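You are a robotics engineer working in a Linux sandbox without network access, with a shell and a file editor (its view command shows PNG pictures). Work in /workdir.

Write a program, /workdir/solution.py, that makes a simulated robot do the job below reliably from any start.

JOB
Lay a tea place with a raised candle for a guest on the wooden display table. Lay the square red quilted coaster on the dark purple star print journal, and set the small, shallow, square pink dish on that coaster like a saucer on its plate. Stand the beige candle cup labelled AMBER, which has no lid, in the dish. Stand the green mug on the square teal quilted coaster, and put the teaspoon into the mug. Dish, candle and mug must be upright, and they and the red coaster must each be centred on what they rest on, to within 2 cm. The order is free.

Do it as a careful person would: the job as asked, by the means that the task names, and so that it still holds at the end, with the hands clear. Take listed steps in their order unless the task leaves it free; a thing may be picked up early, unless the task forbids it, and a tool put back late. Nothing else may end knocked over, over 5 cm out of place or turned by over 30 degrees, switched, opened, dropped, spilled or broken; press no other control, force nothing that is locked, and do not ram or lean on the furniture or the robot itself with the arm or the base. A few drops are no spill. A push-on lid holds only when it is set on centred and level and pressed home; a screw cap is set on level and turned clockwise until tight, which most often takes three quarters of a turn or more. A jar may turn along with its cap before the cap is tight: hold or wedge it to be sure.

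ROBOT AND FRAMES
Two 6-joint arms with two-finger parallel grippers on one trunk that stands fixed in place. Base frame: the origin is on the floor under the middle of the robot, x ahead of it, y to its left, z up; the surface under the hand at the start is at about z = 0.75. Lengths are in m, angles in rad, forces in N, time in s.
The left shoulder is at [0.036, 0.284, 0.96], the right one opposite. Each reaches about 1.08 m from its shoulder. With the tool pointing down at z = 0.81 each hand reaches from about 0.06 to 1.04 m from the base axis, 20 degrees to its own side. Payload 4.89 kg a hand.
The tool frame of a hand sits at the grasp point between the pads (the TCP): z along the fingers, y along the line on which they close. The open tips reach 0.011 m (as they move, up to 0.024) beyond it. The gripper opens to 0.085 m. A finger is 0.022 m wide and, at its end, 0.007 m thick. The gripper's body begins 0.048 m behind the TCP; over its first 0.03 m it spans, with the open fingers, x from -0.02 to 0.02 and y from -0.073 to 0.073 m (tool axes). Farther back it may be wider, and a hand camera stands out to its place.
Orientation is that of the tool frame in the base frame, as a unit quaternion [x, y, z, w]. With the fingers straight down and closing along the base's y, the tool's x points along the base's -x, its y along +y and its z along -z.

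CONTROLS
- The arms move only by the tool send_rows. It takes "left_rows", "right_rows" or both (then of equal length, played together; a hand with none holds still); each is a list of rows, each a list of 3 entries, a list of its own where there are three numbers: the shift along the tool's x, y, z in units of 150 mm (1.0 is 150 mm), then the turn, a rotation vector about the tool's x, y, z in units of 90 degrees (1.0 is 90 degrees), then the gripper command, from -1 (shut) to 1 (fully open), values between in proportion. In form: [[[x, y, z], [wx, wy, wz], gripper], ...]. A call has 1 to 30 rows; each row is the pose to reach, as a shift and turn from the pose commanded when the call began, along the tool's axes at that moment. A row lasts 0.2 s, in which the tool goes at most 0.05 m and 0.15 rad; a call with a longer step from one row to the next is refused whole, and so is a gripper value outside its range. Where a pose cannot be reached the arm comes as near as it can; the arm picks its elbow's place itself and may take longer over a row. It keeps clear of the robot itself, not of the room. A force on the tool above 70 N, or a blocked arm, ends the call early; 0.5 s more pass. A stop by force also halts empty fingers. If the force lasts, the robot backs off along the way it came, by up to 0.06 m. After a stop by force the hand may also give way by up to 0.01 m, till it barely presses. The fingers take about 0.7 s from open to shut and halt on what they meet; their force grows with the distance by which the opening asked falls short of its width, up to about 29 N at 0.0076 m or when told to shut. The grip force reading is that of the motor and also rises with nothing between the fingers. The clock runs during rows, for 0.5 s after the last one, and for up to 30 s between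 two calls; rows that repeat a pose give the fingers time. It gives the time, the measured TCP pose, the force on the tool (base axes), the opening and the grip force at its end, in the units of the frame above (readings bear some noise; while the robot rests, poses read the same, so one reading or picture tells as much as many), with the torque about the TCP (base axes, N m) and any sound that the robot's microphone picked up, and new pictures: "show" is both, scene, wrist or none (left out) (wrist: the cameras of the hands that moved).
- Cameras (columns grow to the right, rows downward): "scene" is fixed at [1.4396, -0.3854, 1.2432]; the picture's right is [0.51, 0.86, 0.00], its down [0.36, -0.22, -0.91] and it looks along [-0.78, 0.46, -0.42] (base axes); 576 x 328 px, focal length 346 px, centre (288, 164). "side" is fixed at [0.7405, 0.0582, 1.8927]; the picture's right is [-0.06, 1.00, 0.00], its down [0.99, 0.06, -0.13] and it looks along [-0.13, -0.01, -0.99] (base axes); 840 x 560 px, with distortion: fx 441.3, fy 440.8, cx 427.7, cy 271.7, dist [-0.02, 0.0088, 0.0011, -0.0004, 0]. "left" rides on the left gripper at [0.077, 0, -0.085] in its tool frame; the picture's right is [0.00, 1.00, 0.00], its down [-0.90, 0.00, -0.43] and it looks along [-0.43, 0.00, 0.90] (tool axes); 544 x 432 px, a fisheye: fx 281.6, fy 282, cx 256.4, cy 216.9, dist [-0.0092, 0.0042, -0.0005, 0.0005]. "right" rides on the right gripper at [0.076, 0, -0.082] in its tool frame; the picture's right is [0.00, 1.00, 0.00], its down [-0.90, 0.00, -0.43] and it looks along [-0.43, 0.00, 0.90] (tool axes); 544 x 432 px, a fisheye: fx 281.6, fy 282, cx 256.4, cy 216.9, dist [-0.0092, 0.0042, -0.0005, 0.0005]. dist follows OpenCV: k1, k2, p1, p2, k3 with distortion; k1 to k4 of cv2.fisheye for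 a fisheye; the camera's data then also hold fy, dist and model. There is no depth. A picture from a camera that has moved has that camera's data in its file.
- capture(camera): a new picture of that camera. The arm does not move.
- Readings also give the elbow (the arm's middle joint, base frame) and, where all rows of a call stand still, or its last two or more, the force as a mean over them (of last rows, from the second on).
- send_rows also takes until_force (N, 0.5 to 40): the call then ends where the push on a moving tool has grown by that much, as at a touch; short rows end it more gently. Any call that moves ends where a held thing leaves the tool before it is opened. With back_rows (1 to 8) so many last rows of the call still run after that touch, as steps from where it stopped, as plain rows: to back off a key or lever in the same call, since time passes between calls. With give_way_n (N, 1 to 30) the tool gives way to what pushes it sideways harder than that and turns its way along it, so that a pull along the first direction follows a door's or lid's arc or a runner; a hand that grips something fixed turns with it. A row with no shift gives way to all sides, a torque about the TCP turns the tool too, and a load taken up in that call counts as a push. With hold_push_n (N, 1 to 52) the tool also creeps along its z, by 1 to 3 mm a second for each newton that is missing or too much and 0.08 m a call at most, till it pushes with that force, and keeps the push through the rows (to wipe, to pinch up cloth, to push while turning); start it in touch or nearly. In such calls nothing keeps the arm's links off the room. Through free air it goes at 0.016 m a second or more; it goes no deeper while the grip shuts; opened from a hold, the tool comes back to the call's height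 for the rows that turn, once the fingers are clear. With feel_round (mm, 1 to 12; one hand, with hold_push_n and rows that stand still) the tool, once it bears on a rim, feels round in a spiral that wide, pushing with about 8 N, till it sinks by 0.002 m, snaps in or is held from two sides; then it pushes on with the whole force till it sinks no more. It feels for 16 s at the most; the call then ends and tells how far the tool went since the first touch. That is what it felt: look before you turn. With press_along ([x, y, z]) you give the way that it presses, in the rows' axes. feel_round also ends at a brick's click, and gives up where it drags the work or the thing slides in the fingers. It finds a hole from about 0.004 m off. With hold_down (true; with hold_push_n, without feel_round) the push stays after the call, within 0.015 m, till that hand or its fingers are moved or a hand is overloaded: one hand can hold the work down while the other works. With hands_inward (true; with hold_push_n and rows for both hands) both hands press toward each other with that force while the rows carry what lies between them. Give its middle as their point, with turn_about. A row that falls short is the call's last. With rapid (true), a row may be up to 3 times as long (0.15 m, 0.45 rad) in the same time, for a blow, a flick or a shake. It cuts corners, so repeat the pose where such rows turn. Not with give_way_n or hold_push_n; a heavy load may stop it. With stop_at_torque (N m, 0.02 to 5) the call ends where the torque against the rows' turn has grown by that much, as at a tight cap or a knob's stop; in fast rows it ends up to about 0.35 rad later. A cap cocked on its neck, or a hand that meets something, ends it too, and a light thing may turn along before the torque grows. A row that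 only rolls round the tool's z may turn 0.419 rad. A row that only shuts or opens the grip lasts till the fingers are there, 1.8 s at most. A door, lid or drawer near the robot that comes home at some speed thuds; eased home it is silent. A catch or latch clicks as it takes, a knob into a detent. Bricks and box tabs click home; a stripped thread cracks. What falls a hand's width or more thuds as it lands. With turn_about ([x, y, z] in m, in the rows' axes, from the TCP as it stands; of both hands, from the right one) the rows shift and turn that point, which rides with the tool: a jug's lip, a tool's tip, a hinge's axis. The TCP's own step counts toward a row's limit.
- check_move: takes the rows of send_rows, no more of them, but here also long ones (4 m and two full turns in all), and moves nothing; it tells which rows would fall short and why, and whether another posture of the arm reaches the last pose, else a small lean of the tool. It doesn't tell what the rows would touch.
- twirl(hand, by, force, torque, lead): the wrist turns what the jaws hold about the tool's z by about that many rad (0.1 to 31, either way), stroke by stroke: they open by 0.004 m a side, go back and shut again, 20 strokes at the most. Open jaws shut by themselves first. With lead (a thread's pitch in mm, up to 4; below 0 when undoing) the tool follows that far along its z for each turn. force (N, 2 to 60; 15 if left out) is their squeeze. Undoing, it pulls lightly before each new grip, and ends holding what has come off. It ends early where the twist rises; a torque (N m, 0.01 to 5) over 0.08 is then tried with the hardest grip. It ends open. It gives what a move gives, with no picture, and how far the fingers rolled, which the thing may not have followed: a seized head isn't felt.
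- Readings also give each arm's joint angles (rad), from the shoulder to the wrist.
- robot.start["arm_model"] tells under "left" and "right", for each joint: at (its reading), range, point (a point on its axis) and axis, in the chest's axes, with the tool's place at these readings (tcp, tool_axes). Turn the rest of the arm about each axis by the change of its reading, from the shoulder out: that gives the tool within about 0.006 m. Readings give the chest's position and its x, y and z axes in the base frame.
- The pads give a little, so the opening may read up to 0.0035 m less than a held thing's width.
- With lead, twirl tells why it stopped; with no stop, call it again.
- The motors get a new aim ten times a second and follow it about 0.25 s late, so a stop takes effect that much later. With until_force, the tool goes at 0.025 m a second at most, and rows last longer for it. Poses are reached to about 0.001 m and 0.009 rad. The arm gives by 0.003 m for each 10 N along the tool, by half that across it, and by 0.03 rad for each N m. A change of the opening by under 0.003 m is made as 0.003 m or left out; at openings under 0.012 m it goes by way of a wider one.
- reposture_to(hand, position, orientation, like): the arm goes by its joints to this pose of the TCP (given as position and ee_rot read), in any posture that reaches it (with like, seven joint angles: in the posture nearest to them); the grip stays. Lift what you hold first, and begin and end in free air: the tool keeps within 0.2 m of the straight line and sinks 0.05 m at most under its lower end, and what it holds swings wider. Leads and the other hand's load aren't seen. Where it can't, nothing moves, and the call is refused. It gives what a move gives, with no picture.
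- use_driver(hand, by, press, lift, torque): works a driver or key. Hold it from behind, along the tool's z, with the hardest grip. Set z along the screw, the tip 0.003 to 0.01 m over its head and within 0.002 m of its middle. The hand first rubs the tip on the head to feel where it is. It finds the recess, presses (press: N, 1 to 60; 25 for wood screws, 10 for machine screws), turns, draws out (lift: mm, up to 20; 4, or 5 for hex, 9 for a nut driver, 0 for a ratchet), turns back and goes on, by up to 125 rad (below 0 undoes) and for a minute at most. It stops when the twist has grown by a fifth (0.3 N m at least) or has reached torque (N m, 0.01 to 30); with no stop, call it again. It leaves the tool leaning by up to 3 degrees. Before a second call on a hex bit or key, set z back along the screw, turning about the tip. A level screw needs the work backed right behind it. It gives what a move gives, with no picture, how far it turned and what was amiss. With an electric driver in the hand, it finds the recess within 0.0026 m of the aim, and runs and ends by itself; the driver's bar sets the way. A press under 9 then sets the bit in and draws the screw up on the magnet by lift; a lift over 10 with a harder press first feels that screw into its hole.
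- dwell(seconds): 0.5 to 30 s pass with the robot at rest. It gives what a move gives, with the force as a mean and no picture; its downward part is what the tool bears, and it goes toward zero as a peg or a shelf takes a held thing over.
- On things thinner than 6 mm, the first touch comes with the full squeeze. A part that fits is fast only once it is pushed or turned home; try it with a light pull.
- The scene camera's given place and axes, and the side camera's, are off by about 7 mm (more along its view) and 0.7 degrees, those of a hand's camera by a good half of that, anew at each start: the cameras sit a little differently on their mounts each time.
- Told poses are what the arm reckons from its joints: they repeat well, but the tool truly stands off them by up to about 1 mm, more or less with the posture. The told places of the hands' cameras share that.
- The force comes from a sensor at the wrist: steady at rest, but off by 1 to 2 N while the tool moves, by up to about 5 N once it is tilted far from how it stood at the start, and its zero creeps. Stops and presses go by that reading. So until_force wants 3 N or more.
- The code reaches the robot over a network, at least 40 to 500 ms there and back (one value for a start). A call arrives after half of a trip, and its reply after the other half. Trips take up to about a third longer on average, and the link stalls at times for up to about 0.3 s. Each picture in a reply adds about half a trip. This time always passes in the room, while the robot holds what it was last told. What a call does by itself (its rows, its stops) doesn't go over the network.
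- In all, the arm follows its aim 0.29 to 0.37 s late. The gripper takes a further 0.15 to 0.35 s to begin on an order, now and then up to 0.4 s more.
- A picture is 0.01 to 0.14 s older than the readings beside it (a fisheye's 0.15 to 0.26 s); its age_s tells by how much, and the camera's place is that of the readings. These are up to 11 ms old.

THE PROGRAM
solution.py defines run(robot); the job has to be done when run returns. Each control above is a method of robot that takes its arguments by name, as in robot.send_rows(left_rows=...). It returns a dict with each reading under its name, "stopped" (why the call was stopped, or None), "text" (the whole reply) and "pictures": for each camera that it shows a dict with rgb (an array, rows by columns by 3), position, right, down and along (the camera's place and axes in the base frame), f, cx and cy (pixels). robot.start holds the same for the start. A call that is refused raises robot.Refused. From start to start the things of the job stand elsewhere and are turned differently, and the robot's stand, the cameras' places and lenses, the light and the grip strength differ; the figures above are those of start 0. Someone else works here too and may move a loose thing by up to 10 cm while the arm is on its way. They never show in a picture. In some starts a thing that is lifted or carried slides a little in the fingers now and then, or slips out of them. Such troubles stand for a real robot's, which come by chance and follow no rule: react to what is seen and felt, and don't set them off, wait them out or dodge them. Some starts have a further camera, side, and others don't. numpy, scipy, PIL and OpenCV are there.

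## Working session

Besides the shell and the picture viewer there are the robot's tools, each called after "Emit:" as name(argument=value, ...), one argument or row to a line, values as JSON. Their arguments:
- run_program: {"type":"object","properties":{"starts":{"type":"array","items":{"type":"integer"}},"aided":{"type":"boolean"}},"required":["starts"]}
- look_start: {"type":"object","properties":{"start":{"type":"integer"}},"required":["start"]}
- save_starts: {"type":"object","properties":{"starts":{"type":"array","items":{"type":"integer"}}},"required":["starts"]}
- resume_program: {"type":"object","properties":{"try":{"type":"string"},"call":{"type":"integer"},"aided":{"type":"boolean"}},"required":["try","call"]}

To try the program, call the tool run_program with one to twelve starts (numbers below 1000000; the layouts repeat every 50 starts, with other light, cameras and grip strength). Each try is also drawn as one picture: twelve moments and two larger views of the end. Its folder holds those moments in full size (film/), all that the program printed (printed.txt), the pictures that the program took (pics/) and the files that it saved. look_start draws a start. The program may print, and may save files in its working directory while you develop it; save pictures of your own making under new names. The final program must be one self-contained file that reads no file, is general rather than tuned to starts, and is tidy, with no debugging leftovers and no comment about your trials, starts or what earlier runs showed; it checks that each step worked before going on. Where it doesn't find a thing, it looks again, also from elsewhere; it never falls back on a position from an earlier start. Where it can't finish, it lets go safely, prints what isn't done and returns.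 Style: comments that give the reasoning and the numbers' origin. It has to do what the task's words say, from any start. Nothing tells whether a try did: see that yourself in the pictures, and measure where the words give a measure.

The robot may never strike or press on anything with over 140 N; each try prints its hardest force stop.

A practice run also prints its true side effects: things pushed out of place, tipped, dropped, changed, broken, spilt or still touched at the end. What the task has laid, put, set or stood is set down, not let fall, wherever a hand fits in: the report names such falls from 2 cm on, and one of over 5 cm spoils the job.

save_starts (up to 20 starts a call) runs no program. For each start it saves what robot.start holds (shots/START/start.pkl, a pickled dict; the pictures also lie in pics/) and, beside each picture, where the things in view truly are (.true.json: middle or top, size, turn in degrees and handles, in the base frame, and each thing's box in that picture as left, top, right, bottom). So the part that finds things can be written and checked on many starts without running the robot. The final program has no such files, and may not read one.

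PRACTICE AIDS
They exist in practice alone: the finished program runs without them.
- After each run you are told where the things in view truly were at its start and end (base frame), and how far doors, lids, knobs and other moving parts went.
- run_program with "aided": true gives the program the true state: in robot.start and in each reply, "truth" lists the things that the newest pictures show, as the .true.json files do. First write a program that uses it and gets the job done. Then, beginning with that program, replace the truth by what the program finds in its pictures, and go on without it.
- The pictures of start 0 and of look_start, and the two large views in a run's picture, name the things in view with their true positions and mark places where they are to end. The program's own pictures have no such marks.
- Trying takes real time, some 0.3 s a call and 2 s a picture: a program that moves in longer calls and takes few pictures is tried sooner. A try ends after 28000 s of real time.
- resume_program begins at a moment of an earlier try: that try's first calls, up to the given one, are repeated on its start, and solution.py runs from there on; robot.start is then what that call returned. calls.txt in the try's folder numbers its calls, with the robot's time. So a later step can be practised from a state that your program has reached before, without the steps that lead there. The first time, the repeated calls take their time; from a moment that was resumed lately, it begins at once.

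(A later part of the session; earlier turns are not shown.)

```bash
cd /workdir; cat src/c_things.py src/cc_find.py
```

```text
# ---------------------------------------------------------------- the things of the job

class Shape(namedtuple("Shape", "label half height corner top side rim", defaults=[0.0])):
    """An upright prism with rounded corners; its frame is at the middle of its foot.

    top and side are its colours, rim the breadth of a rim that is brighter than the inside.
    """

    @property
    def round(self):
        return self.corner == self.half[0]

    @property
    def vessel(self):
        return self.height > 0.02

    @property
    def period(self):
        """The least turn after which its outline is the same."""
        return 1e-6 if self.round else np.pi / 2 if self.half[0] == self.half[1] else np.pi

    def plan_distance(self, local):
        """How far points in its frame lie outside its outline, seen from above."""
        flat = np.abs(local[..., :2]) - (np.array(self.half) - self.corner)
        return np.linalg.norm(np.maximum(flat, 0), axis=-1) + np.minimum(flat.max(-1), 0) - self.corner

    def distance(self, frame, points):
        local = (points - frame[:3, 3]) @ frame[:3, :3]
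        flat, high = self.plan_distance(local), np.abs(local[..., 2] - self.height / 2) - self.height / 2
        return np.hypot(np.maximum(flat, 0), np.maximum(high, 0)) + np.minimum(np.maximum(flat, high), 0)

    def outline(self, count, height=0.0):
        """Points spread round the outline at this height, and the outward directions there."""
        if self.round:
            normals = heading(np.arange(count) * 2 * np.pi / count)
            return normals * self.corner + height * UP, normals
        side, share = grid(range(4), np.linspace(-1, 1, count // 4))
        normals = np.round(heading(side * np.pi / 2))
        half = np.array([*self.half, 0.0])
        points = normals * half + np.cross(UP, normals) * (half - self.corner) * share[:, None]
        return points + height * UP, normals

    def skin(self):
        """Points that stand for the thing when it is carried: its two outlines and its foot."""
        foot = self.outline(24)[0]
        return np.concatenate([foot, foot[::3] / 2, foot[::2] + self.height * UP])

    def edges(self, eye):
        """Its edges as seen from an eye in its frame: (kind, points, ways along them, ways out)."""
        top, out = self.outline(64, self.height)
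        along = np.cross(UP, out)
        wall = self.height * (unit(eye - top) * out).sum(-1)  # how broad the wall under each point appears
        # Cloth edges and the feet of vessels are rounded, and show 1 to 2 mm inside the outline.
        foot = top - self.height * UP - (0.001 + 0.014 * self.height) * out
        top = top - (0.0 if self.vessel else 0.0012) * out
        kinds = [("top", top, wall <= 0), ("side", foot, wall > 0)]
        if self.vessel:  # where rim and foot appear close together, only the rim is looked for
            kinds = [("top", top, wall <= 0.002), ("rim", top, wall > 0.002), ("side", foot, wall > 0.007)]
        found = [(kind, points[some], along[some], out[some]) for kind, points, some in kinds]
        if self.rim:
            found.append(("rim", top - self.rim * out, along, -out))
        if self.round and np.hypot(*eye[:2]) > 1.1 * self.corner:
            side, share = grid((-1, 1), np.linspace(0.1, 0.9, 10))
            out = heading(math.atan2(eye[1], eye[0]) + side * math.acos(self.corner / np.hypot(*eye[:2])))
            found.append(("side", out * (self.corner - 0.0005) + share[:, None] * self.height * UP, 0 * out + UP, out))
        return found


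class Spoon(Shape):
    """Its x runs along a handle that narrows from 9 to 5 mm, and over an oval bowl."""

    period = 2 * np.pi

    def half_width(self, x):
        bowl = 0.0145 * np.sqrt(np.maximum(1 - ((x - 0.047) / 0.023) ** 2, 0))
        return np.maximum(bowl, np.interp(x, (-0.07, 0.025, 0.05), (0.0047, 0.0025, 0.0)))

    def plan_distance(self, local):
        return np.maximum(np.abs(local[..., 1]) - self.half_width(local[..., 0]), np.abs(local[..., 0]) - self.half[0])

    def edges(self, eye):
        side, x = grid((-1, 1), np.concatenate([np.linspace(-0.064, 0.018, 16), np.linspace(0.028, 0.068, 10)]))
        slope = (self.half_width(x + 0.001) - self.half_width(x - 0.001)) / 0.002
        points = np.append(np.stack([x, side * self.half_width(x), 0 * x], -1), [(-0.07, y, 0) for y in (-0.002, 0, 0.002)], 0)
        normals = np.append(unit(np.stack([-slope, side, 0 * x], -1)), [(-1, 0, 0)] * 3, 0)
        return [("top", points + 0.007 * UP, np.cross(UP, normals), normals)]


# Sizes in m, measured on the things themselves.
SHAPES = {
    "journal": Shape("journal", (0.065, 0.09), 0.016, 0.004, "purple", "book"),
    "teal": Shape("teal coaster", (0.07, 0.07), 0.005, 0.008, "teal", "teal"),
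    "red": Shape("red coaster", (0.07, 0.07), 0.005, 0.008, "red", "red"),
    "dish": Shape("pink dish", (0.04, 0.04), 0.022, 0.005, "pink", "pink", 0.003),
    "mug": Shape("mug", (0.039, 0.039), 0.095, 0.039, "glaze", "green"),
    "candle": Shape("candle", (0.034, 0.034), 0.088, 0.034, "beige", "beige", 0.003),
    "spoon": Spoon("teaspoon", (0.07, 0.012), 0.012, 0.006, "steel", "steel"),
}
HANDLE = Shape("mug's handle", (0.02, 0.007), 0.088, 0.004, "green", "green")
HANDLE_AT = pose((0.057, 0, 0))  # the handle in the mug's frame
SUPPORT = {"red": "journal", "mug": "teal", "dish": "red", "candle": "dish", "spoon": "mug"}
# How high over a support's foot a thing rests: the dish and the mug are hollow.
SEAT = {"journal": 0.016, "teal": 0.005, "red": 0.005, "dish": 0.004, "mug": 0.005}


def solids(things, skip=()):
    """The shapes and frames of these things; the mug's handle goes where the mug goes."""
    found = [(SHAPES[name], frame) for name, frame in things.items() if name not in skip]
    if "mug" in things and "handle" not in skip:
        found.append((HANDLE, things["mug"] @ HANDLE_AT))
    return found


def apart(a, b):
    return np.linalg.norm(a[..., :2, 3] - b[..., :2, 3], axis=-1)


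def moved_by(name, a, b):
    return np.linalg.norm(apply(a - b, SHAPES[name].skin()), axis=-1).max()


def leans(frame):
    return abs(frame[2, 0]) > 0.5


def spoon_in(mug, yaw, pitch):
    """The spoon's frames with its bowl on one side of the mug's floor, sloping by pitch degrees."""
    tip = mug @ pose(axes=yaw_turn(yaw)) @ pose((0.014, 0, SEAT["mug"]), turn((0, math.radians(pitch), 0)))
    return tip @ pose((-0.07, 0, -0.006))


def settled(name, frame, things):
    """The frame in which a thing at this place rests on the table and on what lies under it."""
    shape = SHAPES[name]
    frame = levelled(frame, TABLE_Z)
    x, y = grid(*[np.linspace(-half, half, 21) for half in shape.half])
    foot = np.stack([x, y, 0 * x], -1)
    foot = apply(frame, foot[shape.plan_distance(foot) < 0.001])
    ground = np.zeros(len(foot))
    for other in itertools.takewhile(lambda other: other not in (name, "mug"), SHAPES):  # the low things
        if other in things:
            local = apply(inverse(things[other]), foot)
            inside = other == "dish" and apart(frame, things[other]) < 0.006
            level = (SEAT[other] if inside else SHAPES[other].height) - local[:, 2]
            # A few mm of overlap are taken for an error of sight.
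            ground = np.maximum(ground, level * (SHAPES[other].plan_distance(local) < -0.004))
    if ground.any():  # the plane over that ground that is lowest under the thing's middle
        terms = np.column_stack([foot[:, :2] - frame[:2, 3], np.ones(len(foot))])
        slope_x, slope_y, height = optimize.linprog((0, 0, 1), -terms, -ground, bounds=[(-0.5, 0.5)] * 3).x
        frame = pose(frame[:3, 3] + height * UP, turn((slope_y, -slope_x, 0)) @ frame[:3, :3])
    return frame


# ---------------------------------------------------------------- finding them in pictures

# match: the share of the visible edge that the pictures bear out; blur: how unsure the place is, in m.
Fit = namedtuple("Fit", "frame match blur")
FAIR_MATCH, SURE_MATCH = 0.45, 0.6  # things in plain view match by 0.6 to 0.9, look-alikes by up to 0.5


def in_sight(view, points, others):
    """Which points lie in the valid part of the picture, with none of these solids before them."""
    free = view.at(points, view.valid)[1]
    line = points[:, None] + unit(view.frame[:3, 3] - points)[:, None] * np.geomspace(0.003, 0.14, 12)[:, None]
    for shape, frame in others:
        if np.linalg.norm(frame[:3, 3] - points[0]) < 0.35:
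            free &= shape.distance(frame, line).min(-1) > 0.001
    return free


def edge_offsets(view, shape, frame, others, reach):
    """Look across each visible bit of a thing's edges for where the picture has that edge.

    Returns the edges' points and outward directions, the offsets found, their strengths from 0
    to 1, the size of a pixel there, and how far each kind of edge is trusted; or None.
    """
    eye = view.frame[:3, 3]
    edges = shape.edges((eye - frame[:3, 3]) @ frame[:3, :3])
    kind = np.array([edge[0] for edge in edges for _ in edge[1]])
    points, along, out = [np.concatenate([edge[k] for edge in edges]) @ frame[:3, :3].T for k in (1, 2, 3)]
    points = points + frame[:3, 3]
    across = unit(np.cross(along, points - eye))
    across *= np.sign((across * out).sum(-1))[:, None]
    pixel = np.linalg.norm(points - eye, axis=-1) / view.focal[0]
    free = in_sight(view, points, others)
    if free.sum() < 3:
        return None
    points, across, kind, pixel = points[free], across[free], kind[free, None], pixel[free]
    step, places = np.maximum(pixel, reach / 6), np.arange(-14, 15)
    spots = view.project(points[:, None] + across[:, None] * (step[:, None] * places)[..., None])
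    colours, valid = view.sample(spots)
    top, side = [view.sample(spots, view.like(colour))[0] for colour in (shape.top, shape.side)]

    def fall(values, inner=1.0, outer=1.0):
        return ndimage.correlate1d(values, np.r_[np.full(3, inner), 0, np.full(3, -outer)] / 3, axis=1)

    # At the silhouette the thing's colour ends. A rim is lit, so it also shows as a step into
    # shade: against the vessel's own wall, or against a floor of much the same colour.
    ends = fall(np.where(kind == "side", side, top)) * (kind != "rim")
    if shape.vessel:
        shade = np.minimum(2.5 * fall(np.log(colours.mean(-1) + 8)), fall(top, outer=0))
        ends = np.maximum(ends, shade * (kind != "side"))
    ends = np.clip(ends, 0, 1) * ndimage.minimum_filter1d(valid, 3, axis=1)
    # That is blurred by a pixel or two; the steepest change of colour there is the edge.
    steep = np.linalg.norm(np.gradient(colours, axis=1), axis=-1) * np.sqrt(ends)
    near = np.exp(-0.5 * (places / np.maximum(reach / step, 1.5)[:, None]) ** 2)
    best = 1 + np.argmax((steep * near)[:, 1:-1], 1)
    before, peak, after = np.take_along_axis(steep, best[:, None] + (-1, 0, 1), 1).T
    between_pixels = np.clip((after - before) / np.maximum(4 * peak - 2 * before - 2 * after, 1e-6), -0.5, 0.5)
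    strength = np.minimum(2 * np.take_along_axis(ends, best[:, None], 1)[:, 0], 1)
    trust = np.where(kind[:, 0] == "side", 0.3, 1.0)  # shadows and the table's glow blur the lower edges
    return points, across, (places[best] + between_pixels) * step, strength, pixel, trust


def fit(name, frame, views, things, within=0.012, in_hand=False):
    """Shift and turn a thing from about this frame until its edges lie on those in the pictures."""
    shape, others = SHAPES[name], solids(things, (name,))
    # What may change, and by about how much: x, y, z and the turns about them. A thing in the
    # fingers is tied to where it was gripped; one at rest only to the ground.
    leeway = np.array([0.0007, 0.0007, 0.003, 0.01, 0.01, 0.01] if in_hand else [0.02, 0.02, 1e-6, 1e-6, 1e-6, 0.3])
    frame, gone = frame if in_hand else settled(name, frame, things), np.zeros(6)
    for reach in np.maximum(within * 0.6 ** np.arange(4 + round(within / 0.004)), 0.001):
        found = [edge_offsets(view, shape, frame, others, reach) for view in views]
        if not any(found):
            return Fit(frame, 0.0, np.inf)
        points, across, offset, strength, pixel, trust = [np.concatenate(part) for part in zip(*filter(None, found))]
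        effect = np.column_stack([across, np.cross(points - frame[:3, 3], across)])
        weight, change = trust / (2 * pixel) ** 2, np.zeros(6)
        for _ in range(3):  # edges that disagree with the rest count less and less
            agreed = weight * strength / (1 + ((offset - effect @ change) / (reach / 2 + pixel)) ** 2) ** 2
            change = np.linalg.solve(effect.T * agreed @ effect + np.diag(leeway ** -2),
                                     effect.T * agreed @ offset - gone / leeway ** 2)
        gone += change
        frame = pose(frame[:3, 3] + change[:3], turn(change[3:]) @ frame[:3, :3])
        if not in_hand:
            frame = settled(name, frame, things)
    if name == "red":  # where it lies askew on an edge, the hands take it as if it lay flat below
        frame = levelled(frame, apply(frame, shape.skin())[:, 2].min())
    match = np.average(strength * (np.abs(offset) < 0.002 + 0.3 * pixel), weights=trust / pixel)
    spread = np.linalg.inv(effect.T * weight @ effect + np.diag(leeway ** -2))
    return Fit(frame, match, math.sqrt(np.linalg.eigvalsh(spread[:2, :2])[-1]))


def candidates(name, views, low, high):
    """The few frames in an area in which a thing's outline best encloses its colour."""
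    shape, patch = SHAPES[name], Patch(low, high, 0.002 if name == "spoon" else 0.004)
    heights = np.array([0.15, 0.5] if shape.round else [0.6]) * shape.height
    total, count = np.zeros(patch.shape, np.float32), np.full(patch.shape, 0.3, np.float32)
    for view in views:
        # Laid flat at any height within the thing, every picture has its colour at its place.
        laid = [view.from_above(patch, TABLE_Z + height, view.like(shape.side if shape.round else shape.top)) for height in heights]
        weight = laid[0][1] / ((patch.points(TABLE_Z) - view.frame[:3, 3]) ** 2).sum(-1)
        total += weight * np.mean([like for like, _ in laid], 0)
        count += weight
    colour = total / count
    span = math.ceil((math.hypot(*shape.half) + 0.012) / patch.cell)
    spots = Patch([-span * patch.cell] * 2, [span * patch.cell] * 2, patch.cell).points(0.0)
    yaws, scores = np.arange(0, shape.period, math.radians(5)), []
    for yaw in yaws:
        outside = shape.plan_distance(spots @ yaw_turn(yaw))
        body, ring = outside < 0, (outside > 0.003) & (outside < 0.012)
        scores.append(cv2.filter2D(colour, -1, np.float32(body / body.sum() - ring / ring.sum()), borderType=cv2.BORDER_CONSTANT))
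    score, turned = np.max(scores, 0), np.argmax(scores, 0)
    peaks = np.argwhere((score == ndimage.maximum_filter(score, round(0.04 / patch.cell))) & (score > 0.08))
    peaks = sorted(peaks, key=lambda peak: -score[tuple(peak)])[:5]
    return [pose((*patch.place(peak), TABLE_Z), yaw_turn(yaws[turned[tuple(peak)]])) for peak in peaks]


def facing_handle(frame, views):
    """The mug's frame turned so that its x points to the handle, the only green beside the mug."""
    bow = np.radians(np.linspace(-60, 60, 7))
    bow = np.stack([0.042 + 0.03 * np.cos(bow), 0 * bow, 0.05 + 0.032 * np.sin(bow)], -1)
    frames = frame @ pose(axes=yaw_turn(np.radians(np.arange(0, 360, 3.0))))
    points, score = apply(frames, bow).reshape(-1, 3), 0.0
    for view in views:
        sight = points[:, None] + unit(points - view.frame[:3, 3])[:, None] * np.linspace(-0.1, 0.1, 21)[:, None]
        green, valid = view.at(points, view.like("green"))
        clear = valid & (SHAPES["mug"].distance(frame, sight).min(-1) > 0.002)
        score += clear * (green - 0.3) / ((points - view.frame[:3, 3]) ** 2).sum(-1)
    return frames[np.argmax(ndimage.gaussian_filter1d(score.reshape(len(frames), -1).sum(-1), 2, mode="wrap"))]


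def leaning_spoon(mug, views):
    """The fit of a spoon that leans in the mug: its handle is a stripe across the plain inside."""
    frames = spoon_in(mug, np.radians(np.arange(0, 360, 2.0)), 62)  # the slope at which it meets the rim
    points = apply(frames, np.array([(x, 0, 0.007) for x in np.linspace(-0.062, 0.03, 16)]))
    mouth = mug[:3, 3] + SHAPES["mug"].height * UP
    stripe, seen = np.zeros(len(frames)), np.zeros(len(frames))
    for view in views:
        eye = view.frame[:3, 3]
        if np.linalg.norm(eye - mouth) > 0.4 or unit(eye - mouth)[2] < 0.8:
            continue  # too far, or too slanting to look into the mug
        sight = unit(eye - points)
        inside = np.linalg.norm(points + sight * (mouth[2] - points[..., 2:]) / sight[..., 2:] - mouth, axis=-1) < 0.029
        across = unit(np.cross(frames[:, None, :3, 0], sight))
        spots = points[..., None, :] + across[..., None, :] * np.arange(-0.009, 0.01, 0.0015)[:, None]
        colours, valid = view.at(spots.reshape(-1, 3), np.log(view.rgb + 8))
        colours = colours.reshape(spots.shape)
        # The handle is 5 to 9 mm wide: it differs from both spots 6 mm aside, which are alike.
        left, middle, right = colours[..., :5, :], colours[..., 4:9, :], colours[..., 8:, :]
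        contrast = np.abs(middle - (left + right) / 2).mean(-1) - np.abs(left - right).mean(-1) / 2
        visible = inside & valid.reshape(spots.shape[:-1]).all(-1)
        stripe += (visible * np.clip(contrast.max(-1) / 0.15, 0, 1)).sum(-1)
        seen += visible.sum(-1)
    match = (stripe / np.maximum(seen, 7)) ** 2  # the best of so many lines always shows a little
    return Fit(frames[np.argmax(match)], match.max(), 0.001) if seen.min() >= 4 else Fit(frames[0], 0.0, np.inf)


def search(name, views, things, low=AREA_LOW, high=AREA_HIGH):
    """The fits of a thing anywhere in an area, the best one first."""
    fits = [fit(name, frame, views, things) for frame in candidates(name, views, low, high)]
    if name == "spoon" and "mug" in things:
        fits.append(leaning_spoon(things["mug"], views))
    return sorted(fits, key=lambda found: -found.match)


def refind(name, frame, views, things):
    """The fit of a thing where it was; or, if that is clearly better, where it has been moved to."""
    if name == "spoon" and leans(frame):
        stay = leaning_spoon(things.get("mug", frame), views)
    else:
        stay = fit(name, frame, views, things, within=0.003)
    if stay.match > 0.7 or stay.blur > 0.004:
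        return stay
    reach = 0.1 + max(SHAPES[name].half)  # someone may have moved it by 0.1 m
    others = [fit(name, frame, views, things)] + search(name, views, things, frame[:2, 3] - reach, frame[:2, 3] + reach)
    best = max(others, key=lambda found: found.match * (found.blur < 0.003))
    if best.match < max(SURE_MATCH, stay.match + 0.2) or best.blur > 0.003:
        return stay
    turned = yaw_of(best.frame) - yaw_of(frame)
    return best._replace(frame=best.frame @ pose(axes=yaw_turn(wrap(turned, SHAPES[name].period) - turned)))
```

```bash
cd /workdir; cat src/d_world.py src/e_rig.py
```

```text
# ---------------------------------------------------------------- what is in the way

def clutter_points(pairs):
    """Surface points above the table (x, y, z, area seen), without those that other views refute."""
    clouds, ranges = [], []
    for a, b in pairs:
        points = stereo_points(a, b)
        distance = np.linalg.norm(points - a.frame[:3, 3], axis=-1)
        column, row = np.clip(np.round(a.project(points)), 0, np.array(a.valid.shape[::-1]) - 1).astype(int).T
        image = np.full(a.valid.shape, np.inf, np.float32)
        np.minimum.at(image, (row, column), distance)
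        image = cv2.erode(image, np.ones((3, 3)))
        ranges.append(np.where(np.isfinite(image), image, 0).astype(np.float32))
        # Stereo's error grows with the square of the distance: about 1 cm at 0.6 m.
        keep = ((points[:, 2] > TABLE_Z + 0.008 + 0.05 * distance ** 2) & (distance < 0.8)
                & (points[:, :2] > AREA_LOW).all(-1) & (points[:, :2] < AREA_HIGH).all(-1))
        clouds.append(np.column_stack([points, 2 * (np.minimum(distance, 0.5) / a.focal[0]) ** 2])[keep][::2])
    cloud = np.concatenate(clouds)
    points, backed, refuted = cloud[:, :3], np.zeros(len(cloud)), np.zeros(len(cloud))
    for (a, b), image in zip(pairs, ranges):
        distance = np.linalg.norm(points - a.frame[:3, 3], axis=-1)
        seen, valid = a.at(points, image, cv2.INTER_NEAREST)
        slack = 0.008 + 0.07 * distance ** 2
        backed += valid & (np.abs(seen - distance) < slack)
        refuted += 0.6 * (valid & (seen > distance + 2 * slack))
        for view in (a, b):  # bare wood behind a point shows that nothing is there
            wood, valid = view.at(points, cv2.erode(view.like("wood"), np.ones((3, 3))))
            refuted += 0.6 * (valid & (wood > 0.6))
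    return cloud[backed > refuted]


class World:
    """The job's things as shapes, all else as a map of distances, and the robot itself."""

    CELL, HEIGHT = 0.005, 0.42

    def __init__(self, arms):
        self.arms, self.things, self.cloud, self.clutter = arms, {}, None, None
        self.top = None  # a stretch of the table top that is known to bear things
        self.patch = Patch(AREA_LOW, AREA_HIGH, self.CELL)

    def map_clutter(self, cloud):
        """Turn surface points into a map of distances. Whatever lies under a surface is solid."""
        for shape, frame in solids(self.things):
            local = apply(inverse(frame), cloud[:, :3])
            hovering = (shape.plan_distance(local) < 0.006) & (local[:, 2] < shape.height + 0.05)
            cloud = cloud[(shape.distance(frame, cloud[:, :3]) > 0.016) & ~hovering]
        self.cloud, levels = cloud, np.arange(0, self.HEIGHT, self.CELL)
        index = np.round((cloud[:, :3] - (*self.patch.low, TABLE_Z)) / self.CELL).astype(int)
        area = np.zeros(self.patch.shape + levels.shape, np.float32)
        np.add.at(area, tuple(np.minimum(index, np.array(area.shape) - 1).T), cloud[:, 3] / self.CELL ** 2)
        # A true surface fills its cells about once over; stray points are thin or lie beside it.
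        near = ndimage.gaussian_filter(area, 0.6)
        solid = (ndimage.uniform_filter(area, 3) > 0.1) & (near > 0.4 * ndimage.maximum_filter(near, 5))
        heights = (solid * levels).max(-1)
        heights = np.maximum(heights, ndimage.grey_closing(heights, 3))
        spots = ndimage.label(ndimage.binary_dilation(heights > 0))[0]
        heights[(np.bincount(spots.ravel())[spots] < 24) & (heights < 0.05)] = 0  # lone low specks are noise
        heights[heights > 0.25] = self.HEIGHT  # thin handles and levers may stand on what is tall
        solid = (levels <= heights[..., None]) & (heights[..., None] > 0)
        self.clutter = np.float32(ndimage.distance_transform_edt(~solid) * self.CELL) if solid.any() else None

    def room(self, points, skip=()):
        """Each point's distance to the clutter and to the job's things, up to 0.15 m."""
        room = np.full(points.shape[:-1], 0.15)
        if self.clutter is not None:
            index = (points.reshape(-1, 3) - (*self.patch.low, TABLE_Z)).T / self.CELL
            mapped = ndimage.map_coordinates(self.clutter, index, order=1, mode="nearest").reshape(room.shape)
            room = np.minimum(room, mapped)
        for shape, frame in solids(self.things, skip):
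            near = ((points - frame[:3, 3]) ** 2).sum(-1) < 0.22 ** 2
            room[near] = np.minimum(room[near], shape.distance(frame, points[near]))
        return room

    def over_top(self, frames):
        return self.top.find_simplex(frames[..., :2, 3]) >= 0

    def robot_balls(self, hand, tools, opening):
        """The hand's and then the links' balls (..., n, 4) at these poses, and the reach to spare."""
        joints, spare = self.arms[hand].solve(tools)
        links, link_radii = self.arms[hand].link_balls(joints)
        own = hand_balls(opening)
        middles = np.concatenate([apply(tools, own[:, :3]), links], -2)
        radii = np.broadcast_to(np.concatenate([own[:, 3], link_radii]), middles.shape[:-1])
        return np.concatenate([middles, radii[..., None]], -1), spare

    def clearance(self, hand, tools, opening, other, touching=(), skip=()):
        """The least gap, in m, between an arm and anything else, for a stack of tool poses.

        other holds the other arm's balls. The fingers may come close to the table and to the
        things named in touching; things in skip are left out. A pose out of reach gives -1.
        """
        flat = tools.reshape(-1, 4, 4)
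        result = np.full(len(flat), -1.0)
        reached = np.flatnonzero(self.arms[hand].solve(flat)[1] > 0)
        other = np.broadcast_to(other, tools.shape[:-2] + other.shape[-2:]).reshape((-1,) + other.shape[-2:])
        for some in np.array_split(reached, 1 + len(reached) // 1000):
            if len(some):
                result[some] = self._gaps(hand, flat[some], opening, other[some], touching, skip)
        return result.reshape(tools.shape[:-2])

    def _gaps(self, hand, tools, opening, other, touching, skip):
        balls, spare = self.robot_balls(hand, tools, opening)
        middles, radii = balls[..., :3], balls[0, :, 3]
        finger = radii < 0.01
        room = np.minimum(self.room(middles, (*skip, *touching)), middles[..., 2] - TABLE_Z + 0.03 * finger)
        for name in touching:  # the hand is placed by this thing, so a gap to it is worth three of others
            gap = SHAPES[name].distance(self.things[name], middles[:, ~finger]) - radii[~finger]
            room[:, ~finger] = np.minimum(room[:, ~finger], radii[~finger] + 3 * gap)
        # The robot's own crossbar ends at x = 0.17 m, z = 0.81 m; its mast stands at the origin.
        room = np.minimum(room, np.maximum(middles[..., 0] - 0.17, middles[..., 2] - 0.81))
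        room = np.minimum(room, np.hypot(middles[..., 0], middles[..., 1]) - 0.05)
        gaps = np.minimum((room - radii).min(-1), spare + 0.01)
        # The robot keeps about a centimetre from itself of its own accord, so that is left free.
        in_hand = np.arange(len(radii)) < len(hand_balls(opening))
        long_links = balls[:, ~in_hand][:, :Arm.LONG_LINK_BALLS]
        return np.minimum.reduce([gaps, ball_gap(balls[:, ~finger], other[:, other[0, :, 3] > 0.01]) - 0.01,
                                  ball_gap(balls[:, in_hand & ~finger], long_links) - 0.01])


def ball_gap(a, b):
    """The least gap between two sets of balls, for each entry of a stack."""
    square = (a[..., :3] ** 2).sum(-1)[..., None] + (b[..., :3] ** 2).sum(-1)[..., None, :] \
        - 2 * a[..., :3] @ np.swapaxes(b[..., :3], -1, -2)
    return (np.sqrt(np.maximum(square, 0)) - a[..., 3, None] - b[..., None, :, 3]).min((-1, -2))


# ---------------------------------------------------------------- moving the arms

PARK = {hand: pose((0.36, side * 0.45, 1.12), tool_axes(0.0)) for hand, side in zip(HANDS, (1, -1))}
CAMERA_AT = (0.077, 0.0, -0.085)  # in the tool's frame
STEREO_STEP = 0.06


class Trouble(Exception):
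    """A step did not go as planned; the job looks again and tries anew."""


def steps_along(path, shift, swing):
    """How many rows of this shift and swing it takes to get to each pose of a path."""
    moved = np.linalg.norm(np.diff(path[..., :3, 3], axis=-2), axis=-1)
    turned = np.linalg.norm(turn_vector(path[..., 1:, :3, :3] @ np.swapaxes(path[..., :-1, :3, :3], -1, -2)), axis=-1)
    steps = np.cumsum(np.maximum(moved / shift, turned / swing), -1)
    return np.concatenate([np.zeros_like(steps[..., :1]), steps], -1)


def rows_along(paths, speed, settle):
    """The poses, one a row, that lead the hands along their paths in step and then stand still."""
    shift, swing = 0.2 * speed, min(0.125, 0.03 + 0.5 * speed)  # a row lasts 0.2 s
    steps = np.cumsum(np.max([np.diff(steps_along(p, shift, swing), prepend=0) for p in paths.values()], 0))
    # Rows grow and shrink at the ends of a quick move, so that nothing is jerked.
    ramp = [0.35, 0.7] if speed > 0.04 and steps[-1] > 2.5 else []
    sizes = np.array(ramp + [1.0] * max(1, math.ceil(steps[-1] - 2 * sum(ramp))) + ramp[::-1])
    places = np.interp(np.cumsum(sizes) / sizes.sum() * steps[-1], steps, np.arange(len(steps)))
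    places = np.append(places[:-1], [len(steps) - 1.0] * (1 + settle))
    legs = np.minimum(places.astype(int), len(steps) - 2)
    return {hand: np.array([between(path[leg], path[leg + 1], [place - leg])[0] for leg, place in zip(legs, places)])
            for hand, path in paths.items()}


def margins(path, ends, end_gaps, full):
    """The gap wanted along a path: the full margin, and less next to an end that is tighter."""
    away = np.linalg.norm(path[..., None, :3, 3] - ends[:, :3, 3], axis=-1)
    return np.minimum((np.maximum(end_gaps - 0.3 * np.abs(end_gaps), -0.03) + 0.15 * away).min(-1), full)


class Rig:
    """The robot, commanded by poses in the base frame."""

    def __init__(self, robot):
        self.robot, self.reading = robot, robot.start
        self.world = World({hand: Arm(hand, robot.start) for hand in HANDS})
        self.mounts = {hand: np.eye(4) for hand in HANDS}
        self.asked = {hand: OPEN for hand in HANDS}
        self.random = np.random.default_rng(0)

    def tool(self, hand):
        return pose(self.reading[hand + "_position"], Rotation.from_quat(self.reading[hand + "_ee_rot"]).as_matrix())

    def opening(self, hand):
        return float(np.clip(self.reading[hand + "_width"], 0, OPEN))

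    def balls(self, hand):
        return self.world.robot_balls(hand, self.tool(hand), self.opening(hand))[0]

    def view(self, hand):
        links = self.balls(hand)[len(hand_balls(OPEN)):][:Arm.LONG_LINK_BALLS]
        return View(hand, self.robot.capture(camera=hand)["pictures"][hand], self.tool(hand), self.opening(hand),
                    np.concatenate([links, self.balls(OTHER[hand])]), self.mounts)

    def clearance(self, hand, tools, opening=None, **exceptions):
        opening = self.opening(hand) if opening is None else opening
        return self.world.clearance(hand, tools, opening, self.balls(OTHER[hand]), **exceptions)

    def send(self, rows, origins=None, **options):
        """Send each hand's poses as one call, counted from the origins if given. Returns why it stopped."""
        call = {}
        for hand, poses in rows.items():
            local = inverse(origins[hand] if origins else self.tool(hand)) @ poses
            grip = float(np.clip(2 * self.asked[hand] / OPEN - 1, -1, 1))
            call[hand + "_rows"] = [[shift, swing, grip] for shift, swing in zip(
                (local[:, :3, 3] / 0.15).tolist(), (turn_vector(local[:, :3, :3]) / (np.pi / 2)).tolist())]
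        try:
            self.reading = self.robot.send_rows(**call, **options)
        except self.robot.Refused as refusal:
            raise Trouble(f"a move was refused: {refusal}") from refusal
        return self.reading["stopped"]

    def play(self, paths, speed=0.2, settle=2, **options):
        """Lead the hands through their lists of poses, in step. Returns why it stopped, or None."""
        rows = rows_along({hand: np.concatenate([self.tool(hand)[None], np.reshape(path, (-1, 4, 4))])
                           for hand, path in paths.items()}, speed, settle)
        count = len(next(iter(rows.values())))
        for some in np.array_split(np.arange(count), math.ceil(count / 30)):
            stopped = self.send({hand: poses[some] for hand, poses in rows.items()}, **options)
            if stopped:
                return stopped
        return None

    def move(self, paths, **options):
        """Like play, for moves that nothing should stop."""
        stopped = self.play(paths, **options)
        if stopped:
            raise Trouble(stopped.split(";")[0])
        for hand, path in paths.items():
            if np.linalg.norm(self.tool(hand)[:3, 3] - np.reshape(path, (-1, 4, 4))[-1, :3, 3]) > 0.012:
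                raise Trouble(f"the {hand} hand fell short of its goal")

    def grip(self, openings):
        """Open or shut the jaws where they stand; a row that only grips waits for the fingers."""
        self.asked.update(openings)
        self.send({hand: self.tool(hand)[None] for hand in openings})

    def free_way(self, hand, start, goal):
        """A clear way for the empty hand, straight in joint space between a few stops; or None."""
        arm = self.world.arms[hand]
        ends = np.array([start, goal])
        first, last = arm.solve(ends)[0]
        end_gaps = self.clearance(hand, ends)
        best, best_slack = None, -0.004
        for count, stops in ((1, 0), (30, 1), (60, 2), (150, 2)):
            shares = np.sort(self.random.uniform(0, 1, (count, stops, 1)), 1)
            detour = self.random.uniform((-0.2, -0.12, 0.0), (0.04, 0.12, 0.22), (count, stops, 3))
            joints = np.broadcast_to([first, last], (count, 2, 6))
            if stops:
                middle = arm.solve(shifted(arm.skeleton(first + shares * (last - first))[1], detour))[0]
                joints = np.concatenate([joints[:, :1], middle, joints[:, 1:]], 1)
            share = np.linspace(0, 1, 1 + 48 // (stops + 1))[1:, None]
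            joints = (joints[:, :-1, None] + share * np.diff(joints, axis=1)[:, :, None]).reshape(count, -1, 6)
            paths = arm.skeleton(joints)[1]
            slack = np.minimum((self.clearance(hand, paths) - margins(paths, ends, end_gaps, 0.03)).min(-1), 0)
            choice = np.argmax(slack * 1000 - steps_along(paths, 0.04, 0.125)[:, -1] / 30)
            if slack[choice] > best_slack:
                best, best_slack = np.concatenate([paths[choice, :-1], goal[None]]), slack[choice]
            if best_slack == 0:
                break
        return best

    def way_out(self, hand, tool):
        """The straight way that best leads from a tight spot into the open."""
        directions = unit(self.random.normal((-0.6, 0.0, 0.8), 0.6, (80, 1, 3)))
        lines = shifted(tool, directions * np.linspace(0.015, 0.15, 10)[:, None])
        gaps = np.minimum(self.clearance(hand, lines), 0.04)
        return lines[np.argmax(3 * gaps.min(-1) + gaps.mean(-1))]

    def route(self, hand, goal):
        """The poses that lead the empty hand to a goal."""
        path = self.free_way(hand, self.tool(hand), goal)
        if path is not None:
            return path
        leave, arrive = self.way_out(hand, self.tool(hand)), self.way_out(hand, goal)
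        path = self.free_way(hand, leave[-1], arrive[-1])
        tightest = min(self.clearance(hand, np.array([self.tool(hand), goal])).min(), 0) - 0.004
        if path is None or self.clearance(hand, np.concatenate([leave, arrive])).min() < tightest:
            raise Trouble(f"the {hand} hand has no clear way")
        return np.concatenate([leave, path, arrive[::-1], goal[None]])

    def park(self, hands=HANDS):
        for hand in sorted(hands, key=lambda h: -self.tool(h)[2, 3]):  # the higher one has the freer way
            if np.abs(self.tool(hand) - PARK[hand]).max() > 0.02:
                self.move({hand: self.route(hand, PARK[hand])})

    def viewpoint(self, hand, target, azimuth, distance=0.32):
        """A free pose from which a hand sees the target, from about that side; or None."""
        off, tilt, scale = grid(np.radians([0, -20, 20, -45, 45, -80, 80, -120, 120, 180]),
                                np.radians([0, 15, 30, 45]), (0.85, 1.0, 1.2, 1.45))
        axes = tool_axes(azimuth + off, tilt)
        # The picture is free of fingers 17 degrees from the tool's z, toward their side.
        sight = axes @ (-math.sin(0.3), 0, math.cos(0.3)) * distance * scale[:, None]
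        tools = pose(target - sight - axes @ CAMERA_AT, axes)
        gap = np.minimum(*[self.clearance(hand, tools @ pose((0, side * STEREO_STEP / 2, 0))) for side in (-1, 1)])
        line = target - unit(sight)[:, None] * np.arange(0.1, 0.26, 0.03)[:, None]
        free = self.world.room(line).min(-1)
        score = np.minimum(gap, 0.05) + np.minimum(free, 0.02) - 0.012 * np.abs(off) - 0.006 * tilt - 0.03 * np.abs(scale - 1)
        score[gap < 0.015] = -1
        return tools[np.argmax(score)] if score.max() > -1 else None
```

```bash
cd /workdir; cat src/f_plan.py
```

```text
# ---------------------------------------------------------------- choosing grips and ways

AMPLE, TOO_TIGHT = 0.025, -0.006  # gaps; the balls and the map are some 6 mm fatter than life
HOVER = 0.07  # hands come and go straight down and up by this much, and look from there

# holds: for each hand a stack of tool poses in the thing's frame; opening: the jaws' on the way in
# and out; width: what lies between them; cost: for each pose, how much clearance it is worth less.
Grips = namedtuple("Grips", "holds opening width cost")
# The frames in which a thing may end, their costs, and the thing that they are on, if any.
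Goals = namedtuple("Goals", "frames cost support")


@dataclass
class Plan:
    """One of the grips and one of the goals, and the least gap of the arms at either end."""

    name: str
    holds: dict
    opening: float
    width: float
    goal: np.ndarray
    support: str
    gap: float

    def tools(self, frames, lift=0.0):
        return {hand: shifted(frames @ hold, lift * UP) for hand, hold in self.holds.items()}


def finger_drop(width, tilt):
    """How far below the TCP the lowest corner of a leaning finger is; a pad is 22 mm wide."""
    return fingertip(width) * np.cos(tilt) + 0.011 * np.sin(tilt)


def grips_for(name):
    """The ways to hold a thing. Leaning hands and shallow grips reach farther, at a cost."""
    quarter = np.arange(4) * np.pi / 2
    if name == "red":
        # The coaster is stiff and wider than the jaws, so it is clamped between both hands: each
        # sets the sides of its two fingers against an edge, with its camera on the outside.
        holds = {hand: pose(-0.081 * heading(quarter + half) + (fingertip(0.03) + 0.001) * UP, tool_axes(quarter + half))
                 for hand, half in zip(HANDS, (0, np.pi))}
        return [Grips(holds, 0.03, 0.162, np.zeros(4))]  # its 0.14 m and half a finger on each side
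    # Each way: the TCP ahead of the thing's middle, beside it and over its foot; opening; width; cost.
    if name == "spoon":
        # Leaning toward the bowl shares the turn into the mug between picking up and setting
        # down; with the camera on the bowl's side, it has both the spoon and the mug in view.
        azimuth, tilt, flip = grid([0], np.radians([0, 10, 20, 35]), (0, 1))
        ways = [(-0.055, 0, finger_drop(0.008, tilt) + 0.001, 0.03, 0.008, 0.015 * (1 - flip) + 0.015 * (tilt < 0.5))]
    elif name == "dish":  # across it, with 2.5 mm of play a side, or by one wall
        azimuth, tilt, flip, back = grid(quarter, np.radians([0, 15, 30, 38, 44, 50, 55]), (0, 1), (0.008, 0.025))
        ways = [(-back * np.sin(tilt) ** 0.5, 0, finger_drop(0.08, tilt) + 0.003, OPEN, 0.08, 0.2 * back)]
        ways += [(-back * np.sin(tilt) ** 0.5, wall, finger_drop(0.004, tilt) + SEAT["dish"] + 0.003, 0.024, 0.004,
                  0.003 + 0.2 * back) for wall in (-0.038, 0.038)]
    else:  # round things across, near the top, where they hang steady and the palm is free
        azimuth, tilt, flip, back = grid(np.radians(np.arange(0, 360, 6)),
                                         np.radians([0, 15, 30, 40, 48, 55, 61, 67, 73]), (0, 1), (0, 0.009))
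        ways = [(-back * np.sin(tilt), 0, SHAPES[name].height - 0.02 + 0.006 * np.sin(tilt), OPEN,
                 2 * SHAPES[name].corner, 0.5 * back)]
    found = []
    for ahead, aside, height, opening, width, cost in ways:
        place = np.reshape(ahead, (-1, 1)) * heading(azimuth) + aside * heading(azimuth + np.pi / 2) + height[:, None] * UP
        holds = pose(place, tool_axes(azimuth, tilt, flip))
        some = np.unique(holds.round(5) + 0.0, axis=0, return_index=True)[1]
        found += [Grips({hand: holds[some]}, opening, width, (cost + 0.008 * tilt)[some]) for hand in HANDS]
    return found


def goals_for(name, things):
    """Where the job wants a thing."""
    support, yaw = SUPPORT[name], np.radians(np.arange(0, 360, 15.0))
    frames = things[support] @ pose(SEAT[support] * UP, yaw_turn(yaw))
    if name == "mug":  # its middle is 19 mm from its axis if the handle counts; this suits both
        frames = frames @ pose((-0.008, 0, 0))
    if name == "spoon":  # its handle stays just off the rim
        frames = spoon_in(things["mug"], yaw, 66)
    squared = name in ("red", "dish")  # these look right with their edges along those beneath
    return Goals(frames, 0.004 * squared * (np.abs(wrap(yaw, np.pi / 2)) > 0.01), support)


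def with_parts(name):
    return (name, "handle") if name == "mug" else (name,)


def skin_of(name):
    handle = [apply(HANDLE_AT, HANDLE.skin()[::2])] if name == "mug" else []
    return np.concatenate([SHAPES[name].skin()] + handle)


def free_places(world, name, shun=()):
    """Bare spots of the table for a thing: near it, and away from the things named in shun."""
    here = levelled(world.things[name], TABLE_Z)
    x, y = grid(*[np.linspace(-0.24, 0.24, 33)] * 2)
    frames = shifted(here, np.stack([x, y, 0 * x], -1))
    free = world.room(apply(frames, skin_of(name)), with_parts(name)).min(-1) > 0.008
    cost = 0.3 * np.hypot(x, y) + sum(np.maximum(0.24 - apart(frames, world.things[other]), 0) for other in shun)
    some = [k for k in np.argsort(cost) if free[k] and (world.over_top(frames[k]) or x[k] == y[k] == 0)][:60]
    return Goals(frames[some], cost[some], None)


def hold_clearance(world, frames, holds, opening, **exceptions):
    """The least gap of the arms that hold a thing in these frames; an idle arm is parked."""
    tools = {hand: frames @ hold for hand, hold in holds.items()}
    return np.min([world.clearance(hand, tools[hand], opening, world.robot_balls(
        OTHER[hand], tools.get(OTHER[hand], PARK[OTHER[hand]]), opening)[0], **exceptions) for hand in holds], 0)


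def hover_clearance(world, frames, holds, opening, **exceptions):
    """The same for the whole way straight down to those frames."""
    return np.min([hold_clearance(world, shifted(frames, lift * UP), holds, opening, **exceptions)
                   for lift in (0.0, HOVER / 2, HOVER)], 0)


def carry_route(world, plan, random):
    """Frames for carrying a thing from above where it is to above its goal; or None.

    It stays low, so it has little way to fall if it slips out; but one held in the fingers has
    26 mm of air under it, so it still passes over things after sliding a little.
    """
    start, skin, skip = world.things[plan.name], skin_of(plan.name), with_parts(plan.name)
    under = tuple(filter(None, [plan.support]))
    share = np.linspace(0, 1, 25)
    straight = between(start, plan.goal, share)
    straight = shifted(straight, (TABLE_Z - apply(straight, skin)[..., 2].min(-1))[:, None] * UP)
    # Margins of 12 mm for the thing and 15 mm for the arms, or what there is at the ends.
    ends = np.array([start, plan.goal])
    beside = world.room(apply(ends, skin) + 0.03 * UP, skip + under).min(-1)
    margin = margins(straight, straight[[0, -1]], np.maximum(beside, 0), 0.012)
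    wanted = margins(straight, straight[[0, -1]], hold_clearance(
        world, ends, plan.holds, plan.opening, skip=skip, touching=under), 0.015)
    air = 0.0 if plan.name == "red" else 0.014
    lifts = np.concatenate([np.arange(0.0125, 0.07, 0.0055), np.arange(0.07, 0.2, 0.015)])
    best, best_score = None, -np.inf
    for bulge in [np.zeros((2, 3))] + list(random.normal(0, 1, (24, 2, 3)) * [[0.06, 0.06, 0], [0.03, 0.03, 0]]):
        frames = shifted(straight, np.sin(np.pi * share[:, None] * [1, 2]) @ bulge)
        free = world.room(apply(frames, skin) + lifts[:, None, None, None] * UP, skip).min(-1) > margin
        if not free[-1].all():
            continue
        need = air + ndimage.maximum_filter1d(lifts[np.argmax(free, 0)], 3)
        paths = shifted(frames, np.maximum(need, np.array([0.0, 0.04, 0.06, 0.1, 0.15])[:, None])[..., None] * UP)
        gaps = hold_clearance(world, paths, plan.holds, plan.opening, skip=skip, touching=under)
        slack, heights = np.minimum((gaps - wanted).min(-1), 0), paths[..., 2, 3] - straight[:, 2, 3]
        score = 6 * slack - heights.mean(-1) - 0.5 * heights.max(-1) - 0.07 * np.abs(bulge).sum()
        score[slack < 1.5 * TOO_TIGHT] = -np.inf
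        if score.max() > best_score:
            best, best_score = paths[np.argmax(score)], score.max()
    return best


def next_stage(world, name, frames):
    """How many frames of a route to go before the next check.

    A thing that slides down onto the table is dragged along unfelt, so a stage ends where it would
    meet another thing, or after 4 cm. The clamp is kept to short stages, in which it stays level.
    """
    path = np.concatenate([world.things[name][None], frames])
    if name == "red":
        steps = steps_along(path, 0.05, 0.35)
    else:
        foot = apply(path, skin_of(name)) * (1, 1, 0) + TABLE_Z * UP
        free = np.append(world.room(foot, with_parts(name)).min(-1)[:-1] > 0.003, False)
        steps = steps_along(path, 1.0, 10.0)
        steps /= np.clip(steps[np.argmin(free)], 0.04, 0.14)
    return max(1, int((steps[1:] <= 1).sum()))


def rate_goals(world, name, holds, opening, goals):
    """For holds (n, 1) and goals (m): the room there, and a cost that counts the joints' turning, too."""
    under = tuple(filter(None, [goals.support]))
    room = hover_clearance(world, goals.frames, holds, opening, touching=under, skip=with_parts(name))
    beside = world.room(apply(goals.frames, skin_of(name)) + 0.025 * UP, with_parts(name) + under).min(-1)
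    turning = sum(np.abs(world.arms[hand].solve(goals.frames @ hold)[0]
                         - world.arms[hand].solve(world.things[name] @ hold)[0]).max(-1) for hand, hold in holds.items())
    return np.where(beside > 0.002, room, -1), goals.cost + 0.002 * turning + np.maximum(0.02 - beside, 0)


def plan_move(world, name, goals, random, variety):
    """The grip and the goal with the most room at both ends and a clear way between; or None.

    Chance adds up to variety to the worth of a grip, so that one that failed is not the only one tried.
    """
    options = []
    for grips in grips_for(name) if len(goals.frames) else ():
        pick = hover_clearance(world, world.things[name], grips.holds, grips.opening, touching=(name,))
        worth = random.uniform(0, variety, len(pick)) - grips.cost
        some = [k for k in np.argsort(-np.minimum(pick, AMPLE) - worth)[:24] if pick[k] > TOO_TIGHT]
        if not some:
            continue
        holds = {hand: hold[some, None] for hand, hold in grips.holds.items()}
        place, cost = rate_goals(world, name, holds, grips.opening, goals)
        gap, wider = np.minimum(pick[some, None], place), np.maximum(pick[some, None], place)
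        score = np.minimum(gap, AMPLE) + 0.1 * np.minimum(wider, AMPLE) + worth[some, None] - cost
        for k, goal in enumerate(np.argmax(np.where(gap > TOO_TIGHT, score, -np.inf), 1)):
            if gap[k, goal] > TOO_TIGHT:
                options.append((score[k, goal], Plan(name, {hand: hold[k, 0] for hand, hold in holds.items()}, grips.opening,
                                                     grips.width, goals.frames[goal], goals.support, gap[k, goal])))
    for _, plan in sorted(options, key=lambda option: -option[0])[:8]:
        if carry_route(world, plan, random) is not None:
            return plan
    return None


def redirect(world, plan, goals):
    """Give the plan of a thing in hand the goal that suits its grip best."""
    if len(goals.frames):
        room, cost = rate_goals(world, plan.name, plan.holds, plan.opening, goals)
        best = np.argmax(np.where(room > TOO_TIGHT, np.minimum(room, AMPLE) - cost, -np.inf))
        if room[best] > TOO_TIGHT:
            plan.goal, plan.support = goals.frames[best], goals.support
            return
    raise Trouble("there is no room to set it down")


def plan_slide(world):
    """A short slide that gives the hands more room beside the red coaster; or None."""
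    start, (grips,) = world.things["red"], grips_for("red")
    x, y, yaw = grid(np.arange(-2, 3) * 0.02, np.arange(-5, 6) * 0.015, np.radians(np.arange(-40, 41, 10)))
    goals = pose(start[:3, 3] + np.stack([x, y, 0 * x], -1), yaw_turn(yaw) @ start[:3, :3])
    edge = apply(between(start, goals, np.linspace(0, 1, 7)), SHAPES["red"].outline(40, 0.003)[0])
    on_journal = SHAPES["journal"].distance(world.things["journal"], edge[0, 0]).min() < -0.002
    rim = world.room(edge, ("red", "journal") if on_journal else ("red",))
    # It must push nothing, and not go toward the table's edge at the robot's side.
    free = (rim.min((-1, -2)) >= min(rim[0, 0].min(), 0.01) - 0.002) & ((x >= 0) | world.over_top(goals))
    goals, effort = goals[free], (0.05 * np.hypot(x, y) + 0.004 * np.abs(yaw))[free]
    room = hover_clearance(world, goals[:, None], grips.holds, grips.opening, skip=("red",)).max(-1)
    best = np.argmax(np.minimum(room, 0.018) - effort)
    if effort[best] < 1e-6:
        return None
    # Both fingertips press on its top, well apart, so that it turns with them.
    holds = pose((fingertip(0.07) + SHAPES["red"].height) * UP, tool_axes(np.radians(np.arange(0, 360, 30.0))))
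    way = between(start, goals[best], np.linspace(0, 1, 5))[:, None]
    gaps = {hand: hover_clearance(world, way, {hand: holds}, 0.07, skip=("red", "journal")).min(0) for hand in HANDS}
    hand = max(HANDS, key=lambda h: gaps[h].max())
    if gaps[hand].max() < 0:
        return None
    return Plan("red", {hand: holds[np.argmax(gaps[hand])]}, 0.07, 0.07, goals[best], None, room[best])
```

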